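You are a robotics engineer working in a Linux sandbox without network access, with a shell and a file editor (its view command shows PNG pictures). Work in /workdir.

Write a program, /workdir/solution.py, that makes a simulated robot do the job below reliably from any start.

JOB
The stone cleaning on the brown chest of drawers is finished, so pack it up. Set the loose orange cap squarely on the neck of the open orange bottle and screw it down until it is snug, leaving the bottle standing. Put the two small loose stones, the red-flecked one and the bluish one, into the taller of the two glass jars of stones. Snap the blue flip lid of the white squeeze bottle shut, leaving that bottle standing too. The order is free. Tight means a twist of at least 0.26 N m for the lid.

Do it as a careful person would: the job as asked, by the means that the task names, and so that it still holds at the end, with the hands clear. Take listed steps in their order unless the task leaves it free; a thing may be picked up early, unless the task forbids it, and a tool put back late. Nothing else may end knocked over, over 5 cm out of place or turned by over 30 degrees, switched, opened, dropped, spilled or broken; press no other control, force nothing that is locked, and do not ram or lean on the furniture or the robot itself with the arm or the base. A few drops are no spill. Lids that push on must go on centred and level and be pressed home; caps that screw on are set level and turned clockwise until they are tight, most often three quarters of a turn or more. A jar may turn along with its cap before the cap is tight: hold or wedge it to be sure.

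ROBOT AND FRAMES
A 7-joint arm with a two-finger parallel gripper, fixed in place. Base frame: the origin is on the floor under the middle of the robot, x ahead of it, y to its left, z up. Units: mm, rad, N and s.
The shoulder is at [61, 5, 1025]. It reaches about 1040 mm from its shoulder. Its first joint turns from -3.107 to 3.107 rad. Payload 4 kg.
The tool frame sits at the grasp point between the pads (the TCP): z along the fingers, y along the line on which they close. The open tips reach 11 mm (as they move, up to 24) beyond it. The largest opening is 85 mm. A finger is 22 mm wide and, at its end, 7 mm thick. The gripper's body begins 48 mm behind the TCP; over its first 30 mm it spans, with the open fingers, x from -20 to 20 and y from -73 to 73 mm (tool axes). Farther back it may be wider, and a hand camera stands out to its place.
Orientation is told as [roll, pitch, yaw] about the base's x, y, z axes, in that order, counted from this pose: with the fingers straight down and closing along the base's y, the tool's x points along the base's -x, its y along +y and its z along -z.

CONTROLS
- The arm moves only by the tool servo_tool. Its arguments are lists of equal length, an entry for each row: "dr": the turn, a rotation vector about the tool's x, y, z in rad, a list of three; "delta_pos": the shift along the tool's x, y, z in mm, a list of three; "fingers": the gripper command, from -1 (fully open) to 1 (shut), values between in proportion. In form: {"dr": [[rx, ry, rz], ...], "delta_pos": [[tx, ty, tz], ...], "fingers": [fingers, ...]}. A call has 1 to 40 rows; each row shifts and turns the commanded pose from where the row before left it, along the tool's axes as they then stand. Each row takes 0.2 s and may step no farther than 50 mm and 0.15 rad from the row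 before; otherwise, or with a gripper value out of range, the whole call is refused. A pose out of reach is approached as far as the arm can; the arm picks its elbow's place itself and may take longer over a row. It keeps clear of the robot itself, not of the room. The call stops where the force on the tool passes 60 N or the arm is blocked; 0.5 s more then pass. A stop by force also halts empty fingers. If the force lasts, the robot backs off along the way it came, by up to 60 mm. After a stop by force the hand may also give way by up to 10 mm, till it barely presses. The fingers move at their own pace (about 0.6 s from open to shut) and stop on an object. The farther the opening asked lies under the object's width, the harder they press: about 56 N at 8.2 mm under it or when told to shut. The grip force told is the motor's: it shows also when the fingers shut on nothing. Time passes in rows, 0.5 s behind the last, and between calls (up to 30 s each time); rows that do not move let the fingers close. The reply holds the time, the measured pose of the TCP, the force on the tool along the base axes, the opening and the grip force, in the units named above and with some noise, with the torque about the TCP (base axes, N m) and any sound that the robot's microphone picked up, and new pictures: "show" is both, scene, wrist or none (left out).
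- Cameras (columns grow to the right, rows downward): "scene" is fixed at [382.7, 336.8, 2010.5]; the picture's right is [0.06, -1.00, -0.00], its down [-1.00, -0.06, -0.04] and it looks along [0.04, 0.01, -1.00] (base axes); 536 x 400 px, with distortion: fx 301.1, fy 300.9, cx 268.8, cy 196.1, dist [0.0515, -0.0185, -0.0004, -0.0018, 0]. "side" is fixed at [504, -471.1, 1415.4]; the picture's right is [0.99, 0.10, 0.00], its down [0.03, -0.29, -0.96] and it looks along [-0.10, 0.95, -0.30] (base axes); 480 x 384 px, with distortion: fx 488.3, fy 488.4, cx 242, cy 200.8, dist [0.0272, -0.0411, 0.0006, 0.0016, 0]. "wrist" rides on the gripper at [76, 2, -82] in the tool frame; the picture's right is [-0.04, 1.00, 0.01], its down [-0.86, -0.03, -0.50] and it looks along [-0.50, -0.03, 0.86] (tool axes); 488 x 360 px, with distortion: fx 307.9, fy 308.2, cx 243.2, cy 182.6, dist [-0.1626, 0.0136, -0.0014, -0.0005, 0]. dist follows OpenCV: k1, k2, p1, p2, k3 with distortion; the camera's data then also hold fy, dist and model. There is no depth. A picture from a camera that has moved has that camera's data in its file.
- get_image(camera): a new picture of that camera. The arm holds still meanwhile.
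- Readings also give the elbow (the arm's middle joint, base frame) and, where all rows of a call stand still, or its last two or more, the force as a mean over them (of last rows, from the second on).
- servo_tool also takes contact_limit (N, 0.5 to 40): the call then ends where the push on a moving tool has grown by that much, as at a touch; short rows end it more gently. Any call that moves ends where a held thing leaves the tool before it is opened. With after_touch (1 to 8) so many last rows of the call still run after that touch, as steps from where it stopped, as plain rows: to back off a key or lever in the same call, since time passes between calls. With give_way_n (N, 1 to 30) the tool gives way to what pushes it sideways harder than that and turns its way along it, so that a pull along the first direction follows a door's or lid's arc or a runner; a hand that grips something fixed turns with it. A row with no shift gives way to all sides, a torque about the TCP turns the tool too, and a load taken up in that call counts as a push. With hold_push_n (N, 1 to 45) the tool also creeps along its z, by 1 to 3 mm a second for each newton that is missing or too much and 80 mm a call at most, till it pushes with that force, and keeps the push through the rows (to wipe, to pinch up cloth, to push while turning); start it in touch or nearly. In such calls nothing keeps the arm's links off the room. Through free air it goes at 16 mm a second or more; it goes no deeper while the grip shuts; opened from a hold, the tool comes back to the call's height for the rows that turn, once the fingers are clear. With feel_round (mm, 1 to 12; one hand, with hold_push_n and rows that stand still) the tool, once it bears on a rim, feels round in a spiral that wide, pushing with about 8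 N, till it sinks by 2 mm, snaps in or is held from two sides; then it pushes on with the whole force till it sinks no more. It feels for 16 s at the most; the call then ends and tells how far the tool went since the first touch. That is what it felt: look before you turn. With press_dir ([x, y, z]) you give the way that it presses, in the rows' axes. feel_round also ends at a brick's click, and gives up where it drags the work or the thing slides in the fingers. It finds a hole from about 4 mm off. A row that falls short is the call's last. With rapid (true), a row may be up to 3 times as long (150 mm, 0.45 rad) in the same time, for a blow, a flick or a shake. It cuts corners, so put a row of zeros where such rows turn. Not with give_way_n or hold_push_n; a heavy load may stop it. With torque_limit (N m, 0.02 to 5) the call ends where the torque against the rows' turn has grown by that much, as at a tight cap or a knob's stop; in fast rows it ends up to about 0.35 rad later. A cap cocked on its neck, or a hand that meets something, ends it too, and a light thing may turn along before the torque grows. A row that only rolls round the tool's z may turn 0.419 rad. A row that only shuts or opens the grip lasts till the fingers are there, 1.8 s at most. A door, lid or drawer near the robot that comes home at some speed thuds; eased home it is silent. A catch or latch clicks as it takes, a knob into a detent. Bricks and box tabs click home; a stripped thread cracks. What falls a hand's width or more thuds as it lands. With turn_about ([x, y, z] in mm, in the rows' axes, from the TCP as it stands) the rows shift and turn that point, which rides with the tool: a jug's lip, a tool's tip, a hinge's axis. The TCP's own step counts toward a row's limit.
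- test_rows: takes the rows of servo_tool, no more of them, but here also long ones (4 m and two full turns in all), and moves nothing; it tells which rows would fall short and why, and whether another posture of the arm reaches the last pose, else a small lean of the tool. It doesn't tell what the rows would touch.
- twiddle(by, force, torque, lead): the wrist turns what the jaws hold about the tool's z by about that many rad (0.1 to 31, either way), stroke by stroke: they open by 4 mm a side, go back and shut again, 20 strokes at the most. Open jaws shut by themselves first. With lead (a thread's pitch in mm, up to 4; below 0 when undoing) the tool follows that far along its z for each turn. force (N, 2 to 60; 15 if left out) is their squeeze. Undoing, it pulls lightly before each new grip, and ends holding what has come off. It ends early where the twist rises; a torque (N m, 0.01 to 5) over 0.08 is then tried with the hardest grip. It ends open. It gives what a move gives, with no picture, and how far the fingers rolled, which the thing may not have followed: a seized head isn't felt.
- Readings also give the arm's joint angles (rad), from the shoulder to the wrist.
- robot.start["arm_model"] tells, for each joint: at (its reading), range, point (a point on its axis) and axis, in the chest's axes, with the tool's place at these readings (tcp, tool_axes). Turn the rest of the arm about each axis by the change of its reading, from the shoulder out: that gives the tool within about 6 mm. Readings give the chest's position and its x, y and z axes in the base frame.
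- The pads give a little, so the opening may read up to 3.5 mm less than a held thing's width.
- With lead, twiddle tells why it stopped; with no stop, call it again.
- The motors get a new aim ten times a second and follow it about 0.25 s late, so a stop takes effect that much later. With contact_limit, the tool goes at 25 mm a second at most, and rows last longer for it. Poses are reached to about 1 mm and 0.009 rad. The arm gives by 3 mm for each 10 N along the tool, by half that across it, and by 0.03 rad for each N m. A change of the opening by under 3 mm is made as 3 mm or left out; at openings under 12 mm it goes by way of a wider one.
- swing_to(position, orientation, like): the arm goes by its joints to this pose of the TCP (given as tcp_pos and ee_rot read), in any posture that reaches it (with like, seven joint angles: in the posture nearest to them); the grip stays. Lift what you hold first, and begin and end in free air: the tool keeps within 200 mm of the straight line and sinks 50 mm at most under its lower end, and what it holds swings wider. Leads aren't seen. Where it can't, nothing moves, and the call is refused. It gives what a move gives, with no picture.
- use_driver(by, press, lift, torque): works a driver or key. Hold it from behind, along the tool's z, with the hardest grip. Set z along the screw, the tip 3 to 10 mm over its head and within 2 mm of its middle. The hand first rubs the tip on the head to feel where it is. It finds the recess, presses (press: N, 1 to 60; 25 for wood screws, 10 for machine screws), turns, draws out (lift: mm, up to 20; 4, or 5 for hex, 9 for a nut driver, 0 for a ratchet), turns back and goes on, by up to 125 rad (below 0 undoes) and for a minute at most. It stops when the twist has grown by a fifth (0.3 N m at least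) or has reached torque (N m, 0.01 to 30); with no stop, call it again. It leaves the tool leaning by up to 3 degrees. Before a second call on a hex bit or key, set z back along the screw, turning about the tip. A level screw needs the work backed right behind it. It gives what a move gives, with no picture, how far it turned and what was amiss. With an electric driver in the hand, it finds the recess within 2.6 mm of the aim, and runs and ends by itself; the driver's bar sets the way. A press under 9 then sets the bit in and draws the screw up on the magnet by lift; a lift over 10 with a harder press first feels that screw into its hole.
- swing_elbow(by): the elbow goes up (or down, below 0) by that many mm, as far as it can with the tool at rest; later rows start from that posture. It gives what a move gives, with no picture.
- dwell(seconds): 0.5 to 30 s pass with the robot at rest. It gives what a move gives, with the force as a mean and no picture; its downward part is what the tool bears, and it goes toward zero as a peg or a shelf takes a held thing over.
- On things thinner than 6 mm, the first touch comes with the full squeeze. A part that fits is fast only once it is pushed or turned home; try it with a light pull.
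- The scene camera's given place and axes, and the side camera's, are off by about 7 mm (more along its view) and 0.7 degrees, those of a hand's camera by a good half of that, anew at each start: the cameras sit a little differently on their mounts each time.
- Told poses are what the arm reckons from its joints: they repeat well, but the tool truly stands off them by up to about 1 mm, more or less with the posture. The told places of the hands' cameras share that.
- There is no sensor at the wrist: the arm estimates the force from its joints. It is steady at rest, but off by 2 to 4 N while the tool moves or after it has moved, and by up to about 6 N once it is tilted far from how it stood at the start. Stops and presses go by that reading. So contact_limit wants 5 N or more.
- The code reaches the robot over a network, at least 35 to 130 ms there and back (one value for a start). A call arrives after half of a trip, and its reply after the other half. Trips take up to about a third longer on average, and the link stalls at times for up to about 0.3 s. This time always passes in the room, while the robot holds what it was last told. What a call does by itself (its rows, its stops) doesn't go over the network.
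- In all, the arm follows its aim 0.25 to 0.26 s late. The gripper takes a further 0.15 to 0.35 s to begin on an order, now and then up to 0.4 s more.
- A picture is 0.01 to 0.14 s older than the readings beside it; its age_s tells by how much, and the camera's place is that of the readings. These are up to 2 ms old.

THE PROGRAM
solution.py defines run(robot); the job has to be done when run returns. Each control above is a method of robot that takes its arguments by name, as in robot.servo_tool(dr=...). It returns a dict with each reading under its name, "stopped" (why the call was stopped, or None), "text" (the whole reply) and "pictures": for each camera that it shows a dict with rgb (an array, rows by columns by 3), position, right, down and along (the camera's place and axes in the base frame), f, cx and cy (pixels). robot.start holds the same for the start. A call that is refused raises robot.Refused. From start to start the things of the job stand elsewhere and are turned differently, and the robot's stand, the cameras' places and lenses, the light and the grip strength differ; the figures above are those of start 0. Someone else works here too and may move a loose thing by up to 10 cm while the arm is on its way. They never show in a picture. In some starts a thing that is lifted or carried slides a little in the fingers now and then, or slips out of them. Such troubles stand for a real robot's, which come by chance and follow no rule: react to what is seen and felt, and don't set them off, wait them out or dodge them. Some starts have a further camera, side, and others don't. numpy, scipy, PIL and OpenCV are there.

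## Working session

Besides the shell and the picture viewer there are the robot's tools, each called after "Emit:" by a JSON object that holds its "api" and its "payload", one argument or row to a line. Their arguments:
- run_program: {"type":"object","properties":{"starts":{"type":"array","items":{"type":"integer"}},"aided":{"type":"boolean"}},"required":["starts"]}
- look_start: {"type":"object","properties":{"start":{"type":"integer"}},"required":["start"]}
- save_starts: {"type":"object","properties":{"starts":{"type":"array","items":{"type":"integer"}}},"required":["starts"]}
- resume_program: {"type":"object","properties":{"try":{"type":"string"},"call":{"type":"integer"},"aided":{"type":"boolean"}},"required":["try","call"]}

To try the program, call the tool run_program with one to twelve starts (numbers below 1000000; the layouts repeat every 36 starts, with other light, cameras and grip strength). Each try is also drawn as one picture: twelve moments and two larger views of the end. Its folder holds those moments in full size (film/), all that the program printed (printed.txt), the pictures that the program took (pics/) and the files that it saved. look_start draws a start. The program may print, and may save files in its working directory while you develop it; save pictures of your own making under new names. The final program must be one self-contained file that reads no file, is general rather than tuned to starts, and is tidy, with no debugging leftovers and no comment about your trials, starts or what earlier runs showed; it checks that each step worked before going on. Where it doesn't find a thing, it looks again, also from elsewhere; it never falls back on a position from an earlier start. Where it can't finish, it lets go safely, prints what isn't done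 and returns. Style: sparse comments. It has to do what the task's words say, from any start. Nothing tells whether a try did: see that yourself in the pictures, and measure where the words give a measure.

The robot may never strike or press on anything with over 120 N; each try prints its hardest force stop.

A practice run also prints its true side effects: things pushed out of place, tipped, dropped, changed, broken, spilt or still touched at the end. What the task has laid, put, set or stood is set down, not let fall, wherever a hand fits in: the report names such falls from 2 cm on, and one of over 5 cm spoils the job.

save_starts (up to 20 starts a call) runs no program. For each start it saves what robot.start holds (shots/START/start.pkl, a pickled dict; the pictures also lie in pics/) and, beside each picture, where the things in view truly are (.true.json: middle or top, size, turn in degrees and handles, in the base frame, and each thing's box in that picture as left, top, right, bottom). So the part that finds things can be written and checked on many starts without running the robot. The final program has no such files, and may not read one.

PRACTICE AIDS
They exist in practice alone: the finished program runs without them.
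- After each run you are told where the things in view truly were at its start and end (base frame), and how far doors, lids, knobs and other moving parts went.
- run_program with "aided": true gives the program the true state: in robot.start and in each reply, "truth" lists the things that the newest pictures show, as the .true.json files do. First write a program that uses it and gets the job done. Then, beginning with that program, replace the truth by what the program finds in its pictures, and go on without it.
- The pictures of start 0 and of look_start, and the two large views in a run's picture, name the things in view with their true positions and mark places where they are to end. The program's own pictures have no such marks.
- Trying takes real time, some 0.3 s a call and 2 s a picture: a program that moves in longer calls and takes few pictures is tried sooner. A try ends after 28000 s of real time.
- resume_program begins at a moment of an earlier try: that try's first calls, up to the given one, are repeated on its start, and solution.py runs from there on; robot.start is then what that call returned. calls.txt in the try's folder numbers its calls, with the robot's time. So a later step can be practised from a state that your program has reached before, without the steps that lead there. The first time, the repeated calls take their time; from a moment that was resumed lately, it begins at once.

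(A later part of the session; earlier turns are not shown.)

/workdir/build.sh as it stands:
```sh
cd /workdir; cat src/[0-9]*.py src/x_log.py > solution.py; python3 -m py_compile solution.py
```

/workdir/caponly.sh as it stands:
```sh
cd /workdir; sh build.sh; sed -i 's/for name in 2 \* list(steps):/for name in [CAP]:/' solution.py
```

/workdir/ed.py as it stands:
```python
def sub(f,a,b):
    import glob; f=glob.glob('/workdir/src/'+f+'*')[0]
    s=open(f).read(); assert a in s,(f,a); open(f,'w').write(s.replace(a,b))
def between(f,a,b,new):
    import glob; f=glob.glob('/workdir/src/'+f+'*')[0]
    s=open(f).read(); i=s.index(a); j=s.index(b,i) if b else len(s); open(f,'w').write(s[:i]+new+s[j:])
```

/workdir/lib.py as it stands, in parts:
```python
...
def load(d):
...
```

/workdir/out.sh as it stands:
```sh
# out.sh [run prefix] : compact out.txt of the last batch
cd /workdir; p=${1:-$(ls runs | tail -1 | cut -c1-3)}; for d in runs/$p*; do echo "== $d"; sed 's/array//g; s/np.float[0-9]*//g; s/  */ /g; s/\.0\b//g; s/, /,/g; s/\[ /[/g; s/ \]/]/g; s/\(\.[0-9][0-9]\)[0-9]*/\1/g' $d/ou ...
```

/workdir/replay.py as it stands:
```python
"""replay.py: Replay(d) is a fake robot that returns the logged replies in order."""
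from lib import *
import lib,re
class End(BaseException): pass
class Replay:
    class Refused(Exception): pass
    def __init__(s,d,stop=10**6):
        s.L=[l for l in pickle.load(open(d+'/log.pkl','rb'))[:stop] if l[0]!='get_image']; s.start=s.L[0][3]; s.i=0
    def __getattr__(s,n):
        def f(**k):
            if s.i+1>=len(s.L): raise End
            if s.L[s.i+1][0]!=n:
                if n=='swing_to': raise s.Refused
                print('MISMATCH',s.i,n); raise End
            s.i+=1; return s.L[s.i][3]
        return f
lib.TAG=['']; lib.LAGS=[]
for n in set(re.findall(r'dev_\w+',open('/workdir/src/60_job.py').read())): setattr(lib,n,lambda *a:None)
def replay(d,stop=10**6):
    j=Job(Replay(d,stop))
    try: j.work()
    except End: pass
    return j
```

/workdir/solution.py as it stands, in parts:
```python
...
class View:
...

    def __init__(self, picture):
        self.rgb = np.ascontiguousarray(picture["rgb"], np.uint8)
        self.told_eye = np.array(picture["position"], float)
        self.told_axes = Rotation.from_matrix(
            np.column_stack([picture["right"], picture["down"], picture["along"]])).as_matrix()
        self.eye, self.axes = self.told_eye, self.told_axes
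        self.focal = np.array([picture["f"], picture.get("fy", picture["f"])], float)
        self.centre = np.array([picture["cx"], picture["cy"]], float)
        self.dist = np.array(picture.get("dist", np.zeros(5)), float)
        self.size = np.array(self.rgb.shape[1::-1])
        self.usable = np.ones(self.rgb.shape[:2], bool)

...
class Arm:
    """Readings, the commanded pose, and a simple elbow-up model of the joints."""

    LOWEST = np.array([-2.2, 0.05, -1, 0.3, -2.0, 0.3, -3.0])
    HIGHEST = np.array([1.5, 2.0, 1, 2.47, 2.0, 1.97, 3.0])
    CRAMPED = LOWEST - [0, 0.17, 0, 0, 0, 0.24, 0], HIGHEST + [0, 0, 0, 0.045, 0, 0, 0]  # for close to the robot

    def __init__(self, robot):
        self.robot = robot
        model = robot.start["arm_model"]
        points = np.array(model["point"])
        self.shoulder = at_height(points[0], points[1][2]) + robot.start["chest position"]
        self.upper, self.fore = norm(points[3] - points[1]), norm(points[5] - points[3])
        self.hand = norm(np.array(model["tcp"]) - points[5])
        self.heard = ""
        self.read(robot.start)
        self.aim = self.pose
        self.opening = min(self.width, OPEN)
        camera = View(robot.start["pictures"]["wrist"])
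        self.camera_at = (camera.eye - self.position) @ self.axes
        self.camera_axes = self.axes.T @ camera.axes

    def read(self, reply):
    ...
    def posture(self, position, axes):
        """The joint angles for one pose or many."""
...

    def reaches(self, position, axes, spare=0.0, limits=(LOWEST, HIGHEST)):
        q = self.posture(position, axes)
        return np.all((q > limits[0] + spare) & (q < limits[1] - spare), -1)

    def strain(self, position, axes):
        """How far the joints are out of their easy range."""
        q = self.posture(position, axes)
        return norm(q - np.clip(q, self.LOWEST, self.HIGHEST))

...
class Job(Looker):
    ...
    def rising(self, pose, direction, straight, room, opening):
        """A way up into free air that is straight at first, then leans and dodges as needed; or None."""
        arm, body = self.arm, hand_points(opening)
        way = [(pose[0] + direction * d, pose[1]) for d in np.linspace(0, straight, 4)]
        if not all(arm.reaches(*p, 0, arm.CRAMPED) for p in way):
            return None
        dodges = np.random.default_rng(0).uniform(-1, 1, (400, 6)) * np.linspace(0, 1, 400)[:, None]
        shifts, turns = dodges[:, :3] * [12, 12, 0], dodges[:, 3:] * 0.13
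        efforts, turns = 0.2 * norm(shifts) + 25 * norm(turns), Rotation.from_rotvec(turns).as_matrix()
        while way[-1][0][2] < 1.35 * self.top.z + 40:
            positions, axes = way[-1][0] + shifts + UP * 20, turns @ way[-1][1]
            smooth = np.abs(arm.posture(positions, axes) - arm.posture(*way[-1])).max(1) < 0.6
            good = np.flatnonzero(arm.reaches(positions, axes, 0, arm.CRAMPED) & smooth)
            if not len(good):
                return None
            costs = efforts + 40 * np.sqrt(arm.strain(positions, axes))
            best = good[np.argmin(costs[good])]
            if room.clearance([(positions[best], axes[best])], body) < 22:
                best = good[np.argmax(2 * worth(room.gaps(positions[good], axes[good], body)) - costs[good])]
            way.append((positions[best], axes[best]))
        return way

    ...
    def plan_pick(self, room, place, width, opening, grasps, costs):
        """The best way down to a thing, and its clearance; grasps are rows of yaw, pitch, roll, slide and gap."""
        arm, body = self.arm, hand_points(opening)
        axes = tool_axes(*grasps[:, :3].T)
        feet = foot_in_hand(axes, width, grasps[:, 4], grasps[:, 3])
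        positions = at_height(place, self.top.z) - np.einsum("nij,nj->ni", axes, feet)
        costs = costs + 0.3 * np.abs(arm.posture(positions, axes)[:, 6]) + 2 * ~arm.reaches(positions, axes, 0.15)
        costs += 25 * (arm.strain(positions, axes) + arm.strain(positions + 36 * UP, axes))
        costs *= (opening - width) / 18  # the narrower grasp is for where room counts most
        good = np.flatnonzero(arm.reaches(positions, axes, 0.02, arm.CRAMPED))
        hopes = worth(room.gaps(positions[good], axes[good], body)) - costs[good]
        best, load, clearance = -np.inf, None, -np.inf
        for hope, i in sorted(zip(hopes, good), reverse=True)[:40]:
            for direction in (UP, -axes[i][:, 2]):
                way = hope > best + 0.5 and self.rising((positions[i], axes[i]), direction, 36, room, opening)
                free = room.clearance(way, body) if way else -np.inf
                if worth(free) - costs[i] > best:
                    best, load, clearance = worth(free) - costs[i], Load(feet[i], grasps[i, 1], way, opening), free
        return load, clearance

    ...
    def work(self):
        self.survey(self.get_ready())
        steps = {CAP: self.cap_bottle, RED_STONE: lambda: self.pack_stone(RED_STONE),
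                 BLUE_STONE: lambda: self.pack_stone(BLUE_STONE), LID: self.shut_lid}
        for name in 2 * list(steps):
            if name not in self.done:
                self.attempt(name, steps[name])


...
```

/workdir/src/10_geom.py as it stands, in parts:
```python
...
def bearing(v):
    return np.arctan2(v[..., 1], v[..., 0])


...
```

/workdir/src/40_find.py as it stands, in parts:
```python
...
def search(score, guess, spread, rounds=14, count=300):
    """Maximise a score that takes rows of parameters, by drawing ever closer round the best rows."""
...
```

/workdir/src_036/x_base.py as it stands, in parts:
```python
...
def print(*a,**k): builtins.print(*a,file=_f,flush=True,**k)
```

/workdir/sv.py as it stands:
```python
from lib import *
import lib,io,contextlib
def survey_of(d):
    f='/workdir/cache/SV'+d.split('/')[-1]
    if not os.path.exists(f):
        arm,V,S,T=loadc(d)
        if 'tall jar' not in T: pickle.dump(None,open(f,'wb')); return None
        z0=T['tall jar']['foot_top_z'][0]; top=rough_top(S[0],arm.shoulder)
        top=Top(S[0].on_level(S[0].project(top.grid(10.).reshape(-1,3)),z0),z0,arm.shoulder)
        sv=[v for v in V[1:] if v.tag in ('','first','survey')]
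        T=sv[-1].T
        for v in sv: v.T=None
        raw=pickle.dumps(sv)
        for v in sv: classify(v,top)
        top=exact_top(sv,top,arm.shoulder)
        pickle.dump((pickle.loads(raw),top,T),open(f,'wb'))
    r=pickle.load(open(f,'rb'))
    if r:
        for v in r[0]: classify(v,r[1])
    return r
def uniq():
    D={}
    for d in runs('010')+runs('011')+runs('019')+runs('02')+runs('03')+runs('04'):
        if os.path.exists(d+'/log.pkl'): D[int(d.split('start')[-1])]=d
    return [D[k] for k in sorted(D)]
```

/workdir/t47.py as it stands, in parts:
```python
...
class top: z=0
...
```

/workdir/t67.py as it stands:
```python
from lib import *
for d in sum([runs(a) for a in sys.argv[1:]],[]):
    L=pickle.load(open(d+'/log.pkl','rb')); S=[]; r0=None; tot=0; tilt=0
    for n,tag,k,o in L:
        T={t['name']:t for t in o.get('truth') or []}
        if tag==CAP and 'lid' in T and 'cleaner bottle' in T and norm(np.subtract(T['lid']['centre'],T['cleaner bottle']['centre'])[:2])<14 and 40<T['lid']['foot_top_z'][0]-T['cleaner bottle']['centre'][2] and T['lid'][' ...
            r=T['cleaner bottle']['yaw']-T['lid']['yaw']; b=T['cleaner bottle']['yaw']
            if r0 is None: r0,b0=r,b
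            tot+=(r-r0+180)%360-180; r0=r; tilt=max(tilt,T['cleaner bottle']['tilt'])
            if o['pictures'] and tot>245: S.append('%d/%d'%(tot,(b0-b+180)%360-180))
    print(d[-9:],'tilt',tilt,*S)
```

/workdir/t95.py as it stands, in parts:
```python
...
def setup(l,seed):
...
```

```bash
cd /workdir && wc -l o0.txt o1.txt; cat /tmp/bash_jobs.1000/010f2561013e/stderr | tail -3; free -g | head -2; cat > t96.py <<'E'
import sys; sys.argv[1:]=['0','0']
from t95 import *
np.set_printoptions(precision=2)
for l,s in((6,0),(6,1),(12,1),(16,1),(18,1),(15,0),(29,2),(0,0),(14,0)):
    j,T,D=setup(l,s); P=np.array([T[n]['centre'] for n in('cleaner bottle','lid','jasper stone','sodalite stone','tall jar','cream cleanser')])
    print(l,s,j.top.z,D.round(),bearing(P-j.arm.shoulder))
E
python3 t96.py
```

```text
  29 o0.txt
  44 o1.txt
  73 total
               total        used        free      shared  buff/cache   available
Mem:               3           0           3           0           0           3
6 0 763.0 [283. 346. 340. 458. 464. 503.] [1.42 1.06 1.82 2.01 1.69 0.88]
6 1 763.0 [248. 304. 319. 444. 437. 459.] [1.52 1.1  1.94 2.11 1.77 0.89]
12 1 764.0 [297. 345. 334. 374. 485. 445.] [1.7  1.21 2.14 1.9  2.   1.15]
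16 1 827.0 [449. 412. 553. 496. 656. 427.] [1.52 1.23 1.84 1.64 1.56 0.92]
18 1 738.0 [252. 255. 347. 283. 395. 416.] [1.49 1.13 2.25 1.89 1.92 0.99]
15 0 873.0 [244. 290. 252. 649. 452. 379.] [ 0.13 -0.24  0.62  0.43  0.47 -0.56]
29 2 862.0 [254. 327. 308. 388. 391. 453.] [-0.31 -0.65  0.23  1.01  0.08 -0.85]
0 0 844.0 [304. 304. 460. 420. 497. 463.] [2.13 1.48 2.52 2.27 2.   1.12]
14 0 742.0 [382. 330. 506. 509. 562. 398.] [2.14 1.69 2.46 2.34 2.11 1.42]
```

```bash
cd /workdir && cat > e.py <<'E'
from ed import *
between('20','    LOWEST = ','    def __init__','''    EASY = np.array([[-2.2, 0.05, -1, 0.3, -2.0, 0.3, -3.0], [1.5, 2.0, 1, 2.47, 2.0, 1.97, 3.0]])
    CRAMPED = np.array([[-2.2, -0.12, -1, 0.3, -2.0, 0.06, -3.0], [1.58, 2.0, 1, 2.515, 2.0, 1.97, 3.0]])

''')
sub('20','''        self.heard = ""
        self.read(robot.start)''','''        self.heard, self.limits = "", self.EASY
        self.read(robot.start)''')
between('20','    def reaches(','    def strain','''    def reaches(self, position, axes, spare=0.0, cramped=False):
        q, (low, high) = self.posture(position, axes), self.CRAMPED if cramped else self.limits
        return np.all((q > low + spare) & (q < high - spare), -1)

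''')
sub('20','np.clip(q, self.LOWEST, self.HIGHEST)','np.clip(q, *self.EASY)')
sub('60','arm.reaches(*p, 0, arm.CRAMPED)','arm.reaches(*p, cramped=True)')
sub('60','arm.reaches(positions, axes, 0, arm.CRAMPED)','arm.reaches(positions, axes, cramped=True)')
sub('60','0.02, arm.CRAMPED)','0.02, cramped=True)')
sub('60','''        for name in 2 * list(steps):
''','''        for limits, name in itertools.product((Arm.EASY, Arm.CRAMPED), steps):
            self.arm.limits = limits
''')
E
python3 e.py; grep -n "LOWEST\|HIGHEST" src/[0-9]*; echo "cd /workdir; sh build.sh; sed -i 's/Arm.CRAMPED), steps)/Arm.CRAMPED), [CAP])/' solution.py" > caponly.sh; sh build.sh; python3 -c "import solution"
```

```text
(no output)
```

Emit:
{"api": "run_program", "payload": {
  "starts": [26,29,62,65],
  "aided": true
}}

```text
start 26: the program ran to its end; ended at 515 s after 268 calls; force stops 0; side effects: none; picture: runs/038_start26/film.png
truly, at the start (base frame, mm): cleaner bottle middle [330.0, 187.0, 841.0], turned -6.0 degrees; jasper stone middle [325.0, 364.0, 737.0], turned -28.0 degrees; tall jar middle [476.0, 322.0, 836.0], turned -160.0 degrees; sodalite stone middle [341.0, 288.0, 737.0], turned 3.0 degrees; cream cleanser flip lid middle [430.0, -63.0, 920.0], turned to 135.2 degrees (shut 0.0, open 150.0); field stone middle [476.0, 324.0, 873.0], turned -38.0 degrees; field stone middle [443.0, 73.0, 821.0], turned 25.0 degrees; field stone middle [474.0, 319.0, 847.0], turned -3.0 degrees; field stone middle [442.0, 75.0, 795.0], turned 158.0 degrees; short jar middle [444.0, 76.0, 806.0], turned 136.0 degrees; field stone middle [478.0, 323.0, 821.0], turned -90.0 degrees; mounted sketch middle [583.0, 221.0, 861.0], turned -105.0 degrees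; cream cleanser middle [428.0, -30.0, 818.0], turned -177.0 degrees; field stone middle [443.0, 78.0, 770.0], turned -24.0 degrees; field stone middle [471.0, 320.0, 795.0], turned -152.0 degrees; lid middle [349.0, 35.0, 738.0], turned 177.0 degrees
truly, at the end (base frame, mm): cleaner bottle middle [331.0, 188.0, 842.0], turned -5.0 degrees; jasper stone middle [507.0, 303.0, 741.0], turned 34.0 degrees; tall jar middle [476.0, 322.0, 836.0], turned -160.0 degrees; sodalite stone middle [477.0, 284.0, 743.0], turned -31.0 degrees; cream cleanser flip lid middle [428.0, -30.0, 913.0], turned to -0.0 degrees (shut 0.0, open 150.0); cream cleanser middle [428.0, -30.0, 818.0], turned -177.0 degrees; field stone middle [443.0, 73.0, 821.0], turned 25.0 degrees; lid middle [331.0, 188.0, 948.0], turned -120.0 degrees; field stone middle [442.0, 75.0, 795.0], turned 158.0 degrees; short jar middle [444.0, 76.0, 806.0], turned 136.0 degrees; field stone middle [443.0, 78.0, 770.0], turned -24.0 degrees; field stone middle [444.0, 77.0, 744.0], turned 162.0 degrees; baseball glove middle [489.0, -193.0, 798.0], turned -177.0 degrees; model car middle [575.0, -21.0, 743.0], turned -177.0 degrees; mounted sketch middle [583.0, 221.0, 861.0], turned -105.0 degrees; field stone middle [476.0, 328.0, 873.0], turned -39.0 degrees
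truly, parts that move: cream cleanser flip lid turns from 0 (shut) to 150 (open) degrees: 135.2 at the start, -0 to 135.2 on the way, -0 at the end; piano key c eight slides from 0 (shut) to 9 (open) mm: -0 at the start, -0 to -0 on the way, -0 at the end; corner chest top drawer slides from 0 (shut) to 276 (open) mm: 0 at the start, 0 to 0 on the way, 0 at the end

start 29: the program ran to its end; ended at 666 s after 416 calls; force stops 0; side effects: none; picture: runs/038_start29/film.png
truly, at the start (base frame, mm): cleaner bottle middle [277.0, -572.0, 995.0], turned -33.0 degrees; jasper stone middle [336.0, -424.0, 874.0], turned -157.0 degrees; tall jar middle [426.0, -461.0, 988.0], turned -171.0 degrees; sodalite stone middle [242.0, -165.0, 873.0], turned -154.0 degrees; cream cleanser flip lid middle [330.0, -869.0, 1082.0], turned to 121.5 degrees (shut 0.0, open 150.0); wooden urn middle [364.0, -219.0, 961.0], turned 155.0 degrees; piano key c eight middle [342.0, 75.0, 823.0], slid to -0.0 (shut 0.0, open 11.0); piano key a sharp seven middle [375.0, 111.0, 834.0], slid to -0.0 (shut 0.0, open 11.0); piano key b seven middle [339.0, 99.0, 823.0], slid to -0.0 (shut 0.0, open 11.0); piano key g sharp seven middle [377.0, 136.0, 834.0], slid to -0.0 (shut 0.0, open 11.0); piano key a seven middle [333.0, 127.0, 823.0], slid to -0.0 (shut 0.0, open 11.0); piano key f sharp seven middle [379.0, 161.0, 834.0], slid to -0.0 (shut 0.0, open 11.0); sock rabbit middle [529.0, -295.0, 990.0], turned -69.0 degrees; piano key g seven middle [335.0, 152.0, 823.0], slid to -0.0 (shut 0.0, open 11.0); piano key f seven middle [345.0, 178.0, 823.0], slid to -0.0 (shut 0.0, open 11.0); piano key d sharp seven middle [383.0, 211.0, 834.0], slid to -0.0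 (shut 0.0, open 11.0)
truly, at the end (base frame, mm): cleaner bottle middle [275.0, -565.0, 995.0], turned -37.0 degrees; jasper stone middle [458.0, -427.0, 879.0], turned -35.0 degrees; tall jar middle [426.0, -461.0, 988.0], turned -171.0 degrees; sodalite stone middle [453.0, -493.0, 879.0], turned -133.0 degrees; cream cleanser flip lid middle [333.0, -835.0, 1071.0], turned to -0.0 degrees (shut 0.0, open 150.0); lid middle [275.0, -565.0, 1118.0], turned -103.0 degrees; cream cleanser middle [333.0, -835.0, 964.0], turned 176.0 degrees; field stone middle [397.0, -717.0, 971.0], turned 32.0 degrees; field stone middle [396.0, -715.0, 941.0], turned 165.0 degrees; short jar middle [397.0, -714.0, 953.0], turned 144.0 degrees; field stone middle [396.0, -712.0, 911.0], turned -16.0 degrees; field stone middle [398.0, -713.0, 882.0], turned 170.0 degrees; baseball glove middle [379.0, -1032.0, 944.0], turned 175.0 degrees; field stone middle [426.0, -459.0, 1031.0], turned -49.0 degrees; model car middle [503.0, -849.0, 874.0], turned 175.0 degrees; field stone middle [423.0, -465.0, 1001.0], turned -14.0 degrees
truly, parts that move: cream cleanser flip lid turns from 0 (shut) to 150 (open) degrees: 121.5 at the start, -0 to 121.5 on the way, -0 at the end; piano key c eight slides from 0 (shut) to 11 (open) mm: -0 at the start, -0 to -0 on the way, -0 at the end; piano key a sharp seven slides from 0 (shut) to 11 (open) mm: -0 at the start, -0 to -0 on the way, -0 at the end; piano key b seven slides from 0 (shut) to 11 (open) mm: -0 at the start, -0 to -0 on the way, -0 at the end; piano key g sharp seven slides from 0 (shut) to 11 (open) mm: -0 at the start, -0 to -0 on the way, -0 at the end; piano key a seven slides from 0 (shut) to 11 (open) mm: -0 at the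 start, -0 to -0 on the way, -0 at the end; piano key f sharp seven slides from 0 (shut) to 11 (open) mm: -0 at the start, -0 to -0 on the way, -0 at the end; piano key g seven slides from 0 (shut) to 11 (open) mm: -0 at the start, -0 to -0 on the way, -0 at the end

start 62: the program ran to its end; ended at 489 s after 241 calls; force stops 0; side effects: none; picture: runs/038_start62/film.png
truly, at the start (base frame, mm): cleaner bottle middle [330.0, 187.0, 841.0], turned -6.0 degrees; jasper stone middle [325.0, 364.0, 737.0], turned -28.0 degrees; tall jar middle [476.0, 322.0, 836.0], turned -160.0 degrees; sodalite stone middle [341.0, 288.0, 737.0], turned 3.0 degrees; cream cleanser flip lid middle [430.0, -63.0, 920.0], turned to 135.2 degrees (shut 0.0, open 150.0); field stone middle [443.0, 73.0, 821.0], turned 25.0 degrees; cream cleanser middle [428.0, -30.0, 818.0], turned -177.0 degrees; field stone middle [442.0, 75.0, 795.0], turned 158.0 degrees; short jar middle [444.0, 76.0, 806.0], turned 136.0 degrees; field stone middle [476.0, 324.0, 873.0], turned -38.0 degrees; field stone middle [443.0, 78.0, 770.0], turned -24.0 degrees; field stone middle [474.0, 319.0, 847.0], turned -3.0 degrees; mounted sketch middle [583.0, 221.0, 861.0], turned -105.0 degrees; lid middle [349.0, 35.0, 738.0], turned 177.0 degrees; field stone middle [444.0, 77.0, 744.0], turned 162.0 degrees
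truly, at the end (base frame, mm): cleaner bottle middle [330.0, 188.0, 842.0], turned -6.0 degrees; jasper stone middle [455.0, 285.0, 795.0], turned 137.0 degrees; tall jar middle [476.0, 322.0, 836.0], turned -160.0 degrees; sodalite stone middle [477.0, 323.0, 895.0], turned -72.0 degrees; cream cleanser flip lid middle [428.0, -30.0, 913.0], turned to -0.0 degrees (shut 0.0, open 150.0); cream cleanser middle [428.0, -30.0, 818.0], turned -177.0 degrees; field stone middle [443.0, 73.0, 821.0], turned 25.0 degrees; lid middle [330.0, 188.0, 948.0], turned -118.0 degrees; field stone middle [442.0, 75.0, 795.0], turned 158.0 degrees; short jar middle [444.0, 76.0, 806.0], turned 136.0 degrees; field stone middle [443.0, 78.0, 770.0], turned -24.0 degrees; field stone middle [444.0, 77.0, 744.0], turned 162.0 degrees; baseball glove middle [489.0, -193.0, 798.0], turned -177.0 degrees; model car middle [575.0, -21.0, 743.0], turned -177.0 degrees; mounted sketch middle [583.0, 221.0, 861.0], turned -105.0 degrees; field stone middle [476.0, 324.0, 873.0], turned -38.0 degrees
truly, parts that move: cream cleanser flip lid turns from 0 (shut) to 150 (open) degrees: 135.2 at the start, -0 to 135.2 on the way, -0 at the end; piano key c eight slides from 0 (shut) to 9 (open) mm: -0 at the start, -0 to -0 on the way, -0 at the end; corner chest top drawer slides from 0 (shut) to 276 (open) mm: 0 at the start, 0 to 0 on the way, 0 at the end

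start 65: the program ran to its end; ended at 554 s after 294 calls; force stops 0; side effects: none; picture: runs/038_start65/film.png
truly, at the start (base frame, mm): cleaner bottle middle [277.0, -572.0, 995.0], turned -33.0 degrees; jasper stone middle [336.0, -424.0, 874.0], turned -157.0 degrees; tall jar middle [426.0, -461.0, 988.0], turned -171.0 degrees; sodalite stone middle [242.0, -165.0, 873.0], turned -154.0 degrees; cream cleanser flip lid middle [330.0, -869.0, 1082.0], turned to 121.5 degrees (shut 0.0, open 150.0); wooden urn middle [364.0, -219.0, 961.0], turned 155.0 degrees; piano key c eight middle [342.0, 75.0, 823.0], slid to -0.0 (shut 0.0, open 11.0); piano key a sharp seven middle [375.0, 111.0, 834.0], slid to -0.0 (shut 0.0, open 11.0); piano key b seven middle [339.0, 99.0, 823.0], slid to -0.0 (shut 0.0, open 11.0); piano key g sharp seven middle [377.0, 136.0, 834.0], slid to -0.0 (shut 0.0, open 11.0); piano key a seven middle [333.0, 127.0, 823.0], slid to -0.0 (shut 0.0, open 11.0); piano key f sharp seven middle [379.0, 161.0, 834.0], slid to -0.0 (shut 0.0, open 11.0); sock rabbit middle [529.0, -295.0, 990.0], turned -69.0 degrees; piano key g seven middle [335.0, 152.0, 823.0], slid to -0.0 (shut 0.0, open 11.0); piano key f seven middle [345.0, 178.0, 823.0], slid to -0.0 (shut 0.0, open 11.0); piano key d sharp seven middle [383.0, 211.0, 834.0], slid to -0.0 (shut 0.0, open 11.0)
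truly, at the end (base frame, mm): cleaner bottle middle [275.0, -573.0, 995.0], turned -38.0 degrees; jasper stone middle [472.0, -456.0, 879.0], turned -95.0 degrees; tall jar middle [426.0, -461.0, 988.0], turned -171.0 degrees; sodalite stone middle [419.0, -472.0, 1060.0], turned -33.0 degrees; cream cleanser flip lid middle [333.0, -835.0, 1071.0], turned to -0.0 degrees (shut 0.0, open 150.0); lid middle [275.0, -573.0, 1118.0], turned -96.0 degrees; cream cleanser middle [333.0, -835.0, 964.0], turned 176.0 degrees; field stone middle [397.0, -717.0, 971.0], turned 32.0 degrees; field stone middle [396.0, -715.0, 941.0], turned 165.0 degrees; short jar middle [397.0, -714.0, 953.0], turned 144.0 degrees; field stone middle [396.0, -712.0, 911.0], turned -16.0 degrees; field stone middle [398.0, -713.0, 882.0], turned 170.0 degrees; baseball glove middle [379.0, -1032.0, 944.0], turned 175.0 degrees; field stone middle [426.0, -459.0, 1031.0], turned -50.0 degrees; model car middle [503.0, -849.0, 874.0], turned 175.0 degrees; field stone middle [422.0, -465.0, 1001.0], turned -14.0 degrees
truly, parts that move: cream cleanser flip lid turns from 0 (shut) to 150 (open) degrees: 121.5 at the start, -0 to 121.5 on the way, -0 at the end; piano key c eight slides from 0 (shut) to 11 (open) mm: -0 at the start, -0 to -0 on the way, -0 at the end; piano key a sharp seven slides from 0 (shut) to 11 (open) mm: -0 at the start, -0 to -0 on the way, -0 at the end; piano key b seven slides from 0 (shut) to 11 (open) mm: -0 at the start, -0 to -0 on the way, -0 at the end; piano key g sharp seven slides from 0 (shut) to 11 (open) mm: -0 at the start, -0 to -0 on the way, -0 at the end; piano key a seven slides from 0 (shut) to 11 (open) mm: -0 at the start, -0 to -0 on the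 way, -0 at the end; piano key f sharp seven slides from 0 (shut) to 11 (open) mm: -0 at the start, -0 to -0 on the way, -0 at the end; piano key g seven slides from 0 (shut) to 11 (open) mm: -0 at the start, -0 to -0 on the way, -0 at the end
```

```bash
cd /workdir && cp -r src src_038; sh out.sh 038 | grep -E "^==|plan|turns|first|seat|# tw|lags|mouth close|# jar|press|no free|no place" | cut -c1-150; python3 t67.py 038; cat > t97.py <<'E'
import pickle,re,sys,glob,numpy as np
np.set_printoptions(precision=2,suppress=True,linewidth=200)
for d in sorted(glob.glob('runs/'+sys.argv[1]+'*')):
    L=pickle.load(open(d+'/log.pkl','rb'))
    for i,(n,t,k,o) in enumerate(L):
        if 'text' in o and (re.search('out of reach|leant|thud|crack|struck|hit',o['text']) or (o.get('stopped') and 'changed by as much' not in o['stopped'])):
            txt=[l for l in o['text'].split('\n') if not re.match(r'(time|tcp_pos|ee_rot|ft_force|moment|grip_width|gripper_force|joint angles|elbow|chest|mean force|joints allow)',l) and l.strip()]
            print(d[9:],i,t,np.array(o['joint angles']),' '.join(txt)[:150])
E
python3 t97.py 038
```

```text
== runs/038_start26
# plan 54.74 -0.15 10.63
# mouth close 20 [-0.01 -0.86] 0.93
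# first 0
# seat 3 0 14.98
# turns 0 5.89
# tw 48:27 46:00 45:473 = 0.46 crept 0.5 lag 22
# tw 51:1210 49:190 49:492 = 0.29 crept 0.5 lag 22
# tw 51:-185 50:-201 51:404 = 0.60 crept 1 lag 14
# tw 48:-167 45:140 44:461 = 0.31 crept 1.1 lag 17
# lags 0 0 0 -1 -1 -1 -1 0 2 1 -1 0 5 3 6 7 -23 -13 0 -23 -15 -23 -17 -1 4.70
# plan 46 0 24.94
# jar 0.33
# plan 46 -0.16 23.31
# jar 0.30
# press [0.2 0.6 -2.6] [-0.25 -0.4 -8.] [-3.3 3.1 13.9] click
== runs/038_start29
# plan 59.09 -0.5 13.72
# mouth close 0 [1.76 -0.03] 0.95
# first 0
# seat 2 0 16.73
# turns 0.2 1.43
# tw 35:04 35:-121 32:456 34:287 = 0.57 crept 14.5 lag 8
# tw 37:13 36:-41 25:272 = None crept 7.6 lag 7
# tw 30:51 30:51 27:75 = 0.01 crept -1.2 lag 9
# tw 30:82 30:121 26:311 = 0.18 crept -1.1 lag 10
# tw 30:104 30:281 27:253 = -0.03 crept 0.2 lag 13
# tw 29:144 28:101 24:241 = 0.14 crept 1.2 lag 9
# tw 29:157 28:111 26:272 = 0.16 crept 2.3 lag 11
# tw 29:205 25:151 23:301 = 0.15 crept 2.7 lag 10
# tw 30:-64 28:110 27:413 = 0.29 crept -1.1 lag 3
# lags 0 -1 0 1 0 2 1 1 0 0 0 0 1 0 -1 7 -23 -11 -6 -23 -10 -23 -13 -23 -10 -23 -10 -23 -10 -23 -10 -23 -13 -3 4.74
# plan 52 -0.48 23.20
# jar 0.31
# plan 52 -0.4 22.23
# jar 0.30
# press [-0.4 -0.6 -1.9] [-1.86 -1.75 -32.] [1.8 4.2 25.3] 
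== runs/038_start62
# plan 54.51 -0.15 13.70
# mouth close 20 [0.06 -0.75] 0.92
# first 0
# seat 0 0 14.42
# turns 0 5.89
# tw 49:119 47:190 45:422 = 0.23 crept 0.7 lag 11
# tw 50:-510 48:50 44:532 = 0.48 crept 1.1 lag 12
# tw 50:-68 47:-130 46:432 = 0.57 crept 1.6 lag 14
# lags 0 0 0 1 0 -1 0 2 3 1 -1 1 0 0 2 1 7 -23 -14 -23 -13 -23 -11 -1 4.64
# plan 46 0 24.53
# jar 0.37
# plan 46 -0.08 20.52
# jar 0.37
# press [0. 0. 0.] [0. 0. 0.] [-2.2 -0.9 1.9] click
== runs/038_start65
# plan 59.58 -0.55 15.08
# mouth close 0 [0.63 0.1] 0.94
# first 0.41
# seat 0 0.41 19.11
# turns 0.2 1.43
# tw 37:-215 37:-231 34:452 -3:-31 = 0.68 crept -3 lag 0
# tw 31:-244 32:-260 32:373 -3:-62 = 0.63 crept -3 lag 0
# tw 41:-95 41:11 36:311 0:43 = 0.29 crept -2.8 lag 0
# lags 0 1 2 1 2 -1 1 1 3 2 5 1 0 1 5 7 10 -23 -11 -23 -10 -23 -13 7 4.64
# plan 52 -0.48 20.59
# jar 0.26
# plan 52 -0.08 21.39
# jar 0.26
# press [-0.2 0.6 -3.5] [0.33 -0.57 -16.] [3.4 1.4 11.2] click
8_start26 tilt 1 253/4 260/14 260/-25 270/-12 270/12 270/-27 270/-4 270/-24 270/-1 270/-1
8_start29 tilt 1 252/6 256/19 255/-24 271/-17 270/-2 270/-18 271/4 271/-21 270/2 270/-20 271/2 270/-19 270/3 271/-20 271/3 270/-18 270/5 270/-18 270/4 270/4
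8_start62 tilt 1 258/0 270/5 270/22 270/-27 270/-4 270/-23 270/-1 270/-22 270/0 270/0
8_start65 tilt 1 255/6 267/11 269/26 269/-23 270/3 270/-22 270/5 269/-23 269/5 269/6
start29 384 bluish stone [-0.86  0.6   0.03  0.87  0.02  1.58 -0.42] heard: thud
start29 412 flip lid [-1.69  0.89 -0.44  1.11 -1.28  0.45  0.97] heard: click stops so far: 1 stopped in row 1: the arm was blocked (hand on something outside); the commanded pose is now the measured one
start65 169 orange cap [-1.04  0.58  0.34  0.81 -0.14  1.54 -0.21] stops so far: 1 stopped in row 1: the arm was blocked; the commanded pose is now the measured one
start65 187 orange cap [-1.01  0.54  0.36  0.89 -0.14  1.45 -0.27] stops so far: 2 stopped in row 1: the arm was blocked; the commanded pose is now the measured one
start65 215 orange cap [-1.17  0.59  0.2   0.78 -0.2   1.56  0.39] stops so far: 3 stopped in row 1: the arm was blocked; the commanded pose is now the measured one
```

```bash
cd /workdir && cat final.sh build.sh && wc -l src/*.py
```

```text
cd /workdir; cat src/[0-9]*.py | grep -vE '^\s*(print\("#|dev_\w+\(|TAG\[0\])' > solution.py
cd /workdir; cat src/[0-9]*.py src/x_log.py > solution.py; python3 -m py_compile solution.py
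   182 src/10_geom.py
   146 src/20_arm.py
    70 src/25_top.py
    36 src/27_room.py
    70 src/30_calib.py
    48 src/35_map.py
   266 src/40_find.py
    64 src/45_scene.py
   136 src/50_move.py
   765 src/60_job.py
    22 src/e1.py
    29 src/e10.py
    23 src/e2.py
    22 src/e3.py
    19 src/e4.py
    37 src/e5.py
    71 src/e6.py
    10 src/e7.py
    22 src/e8.py
    14 src/e9.py
    70 src/x_base.py
    67 src/x_log.py
  2189 total
```

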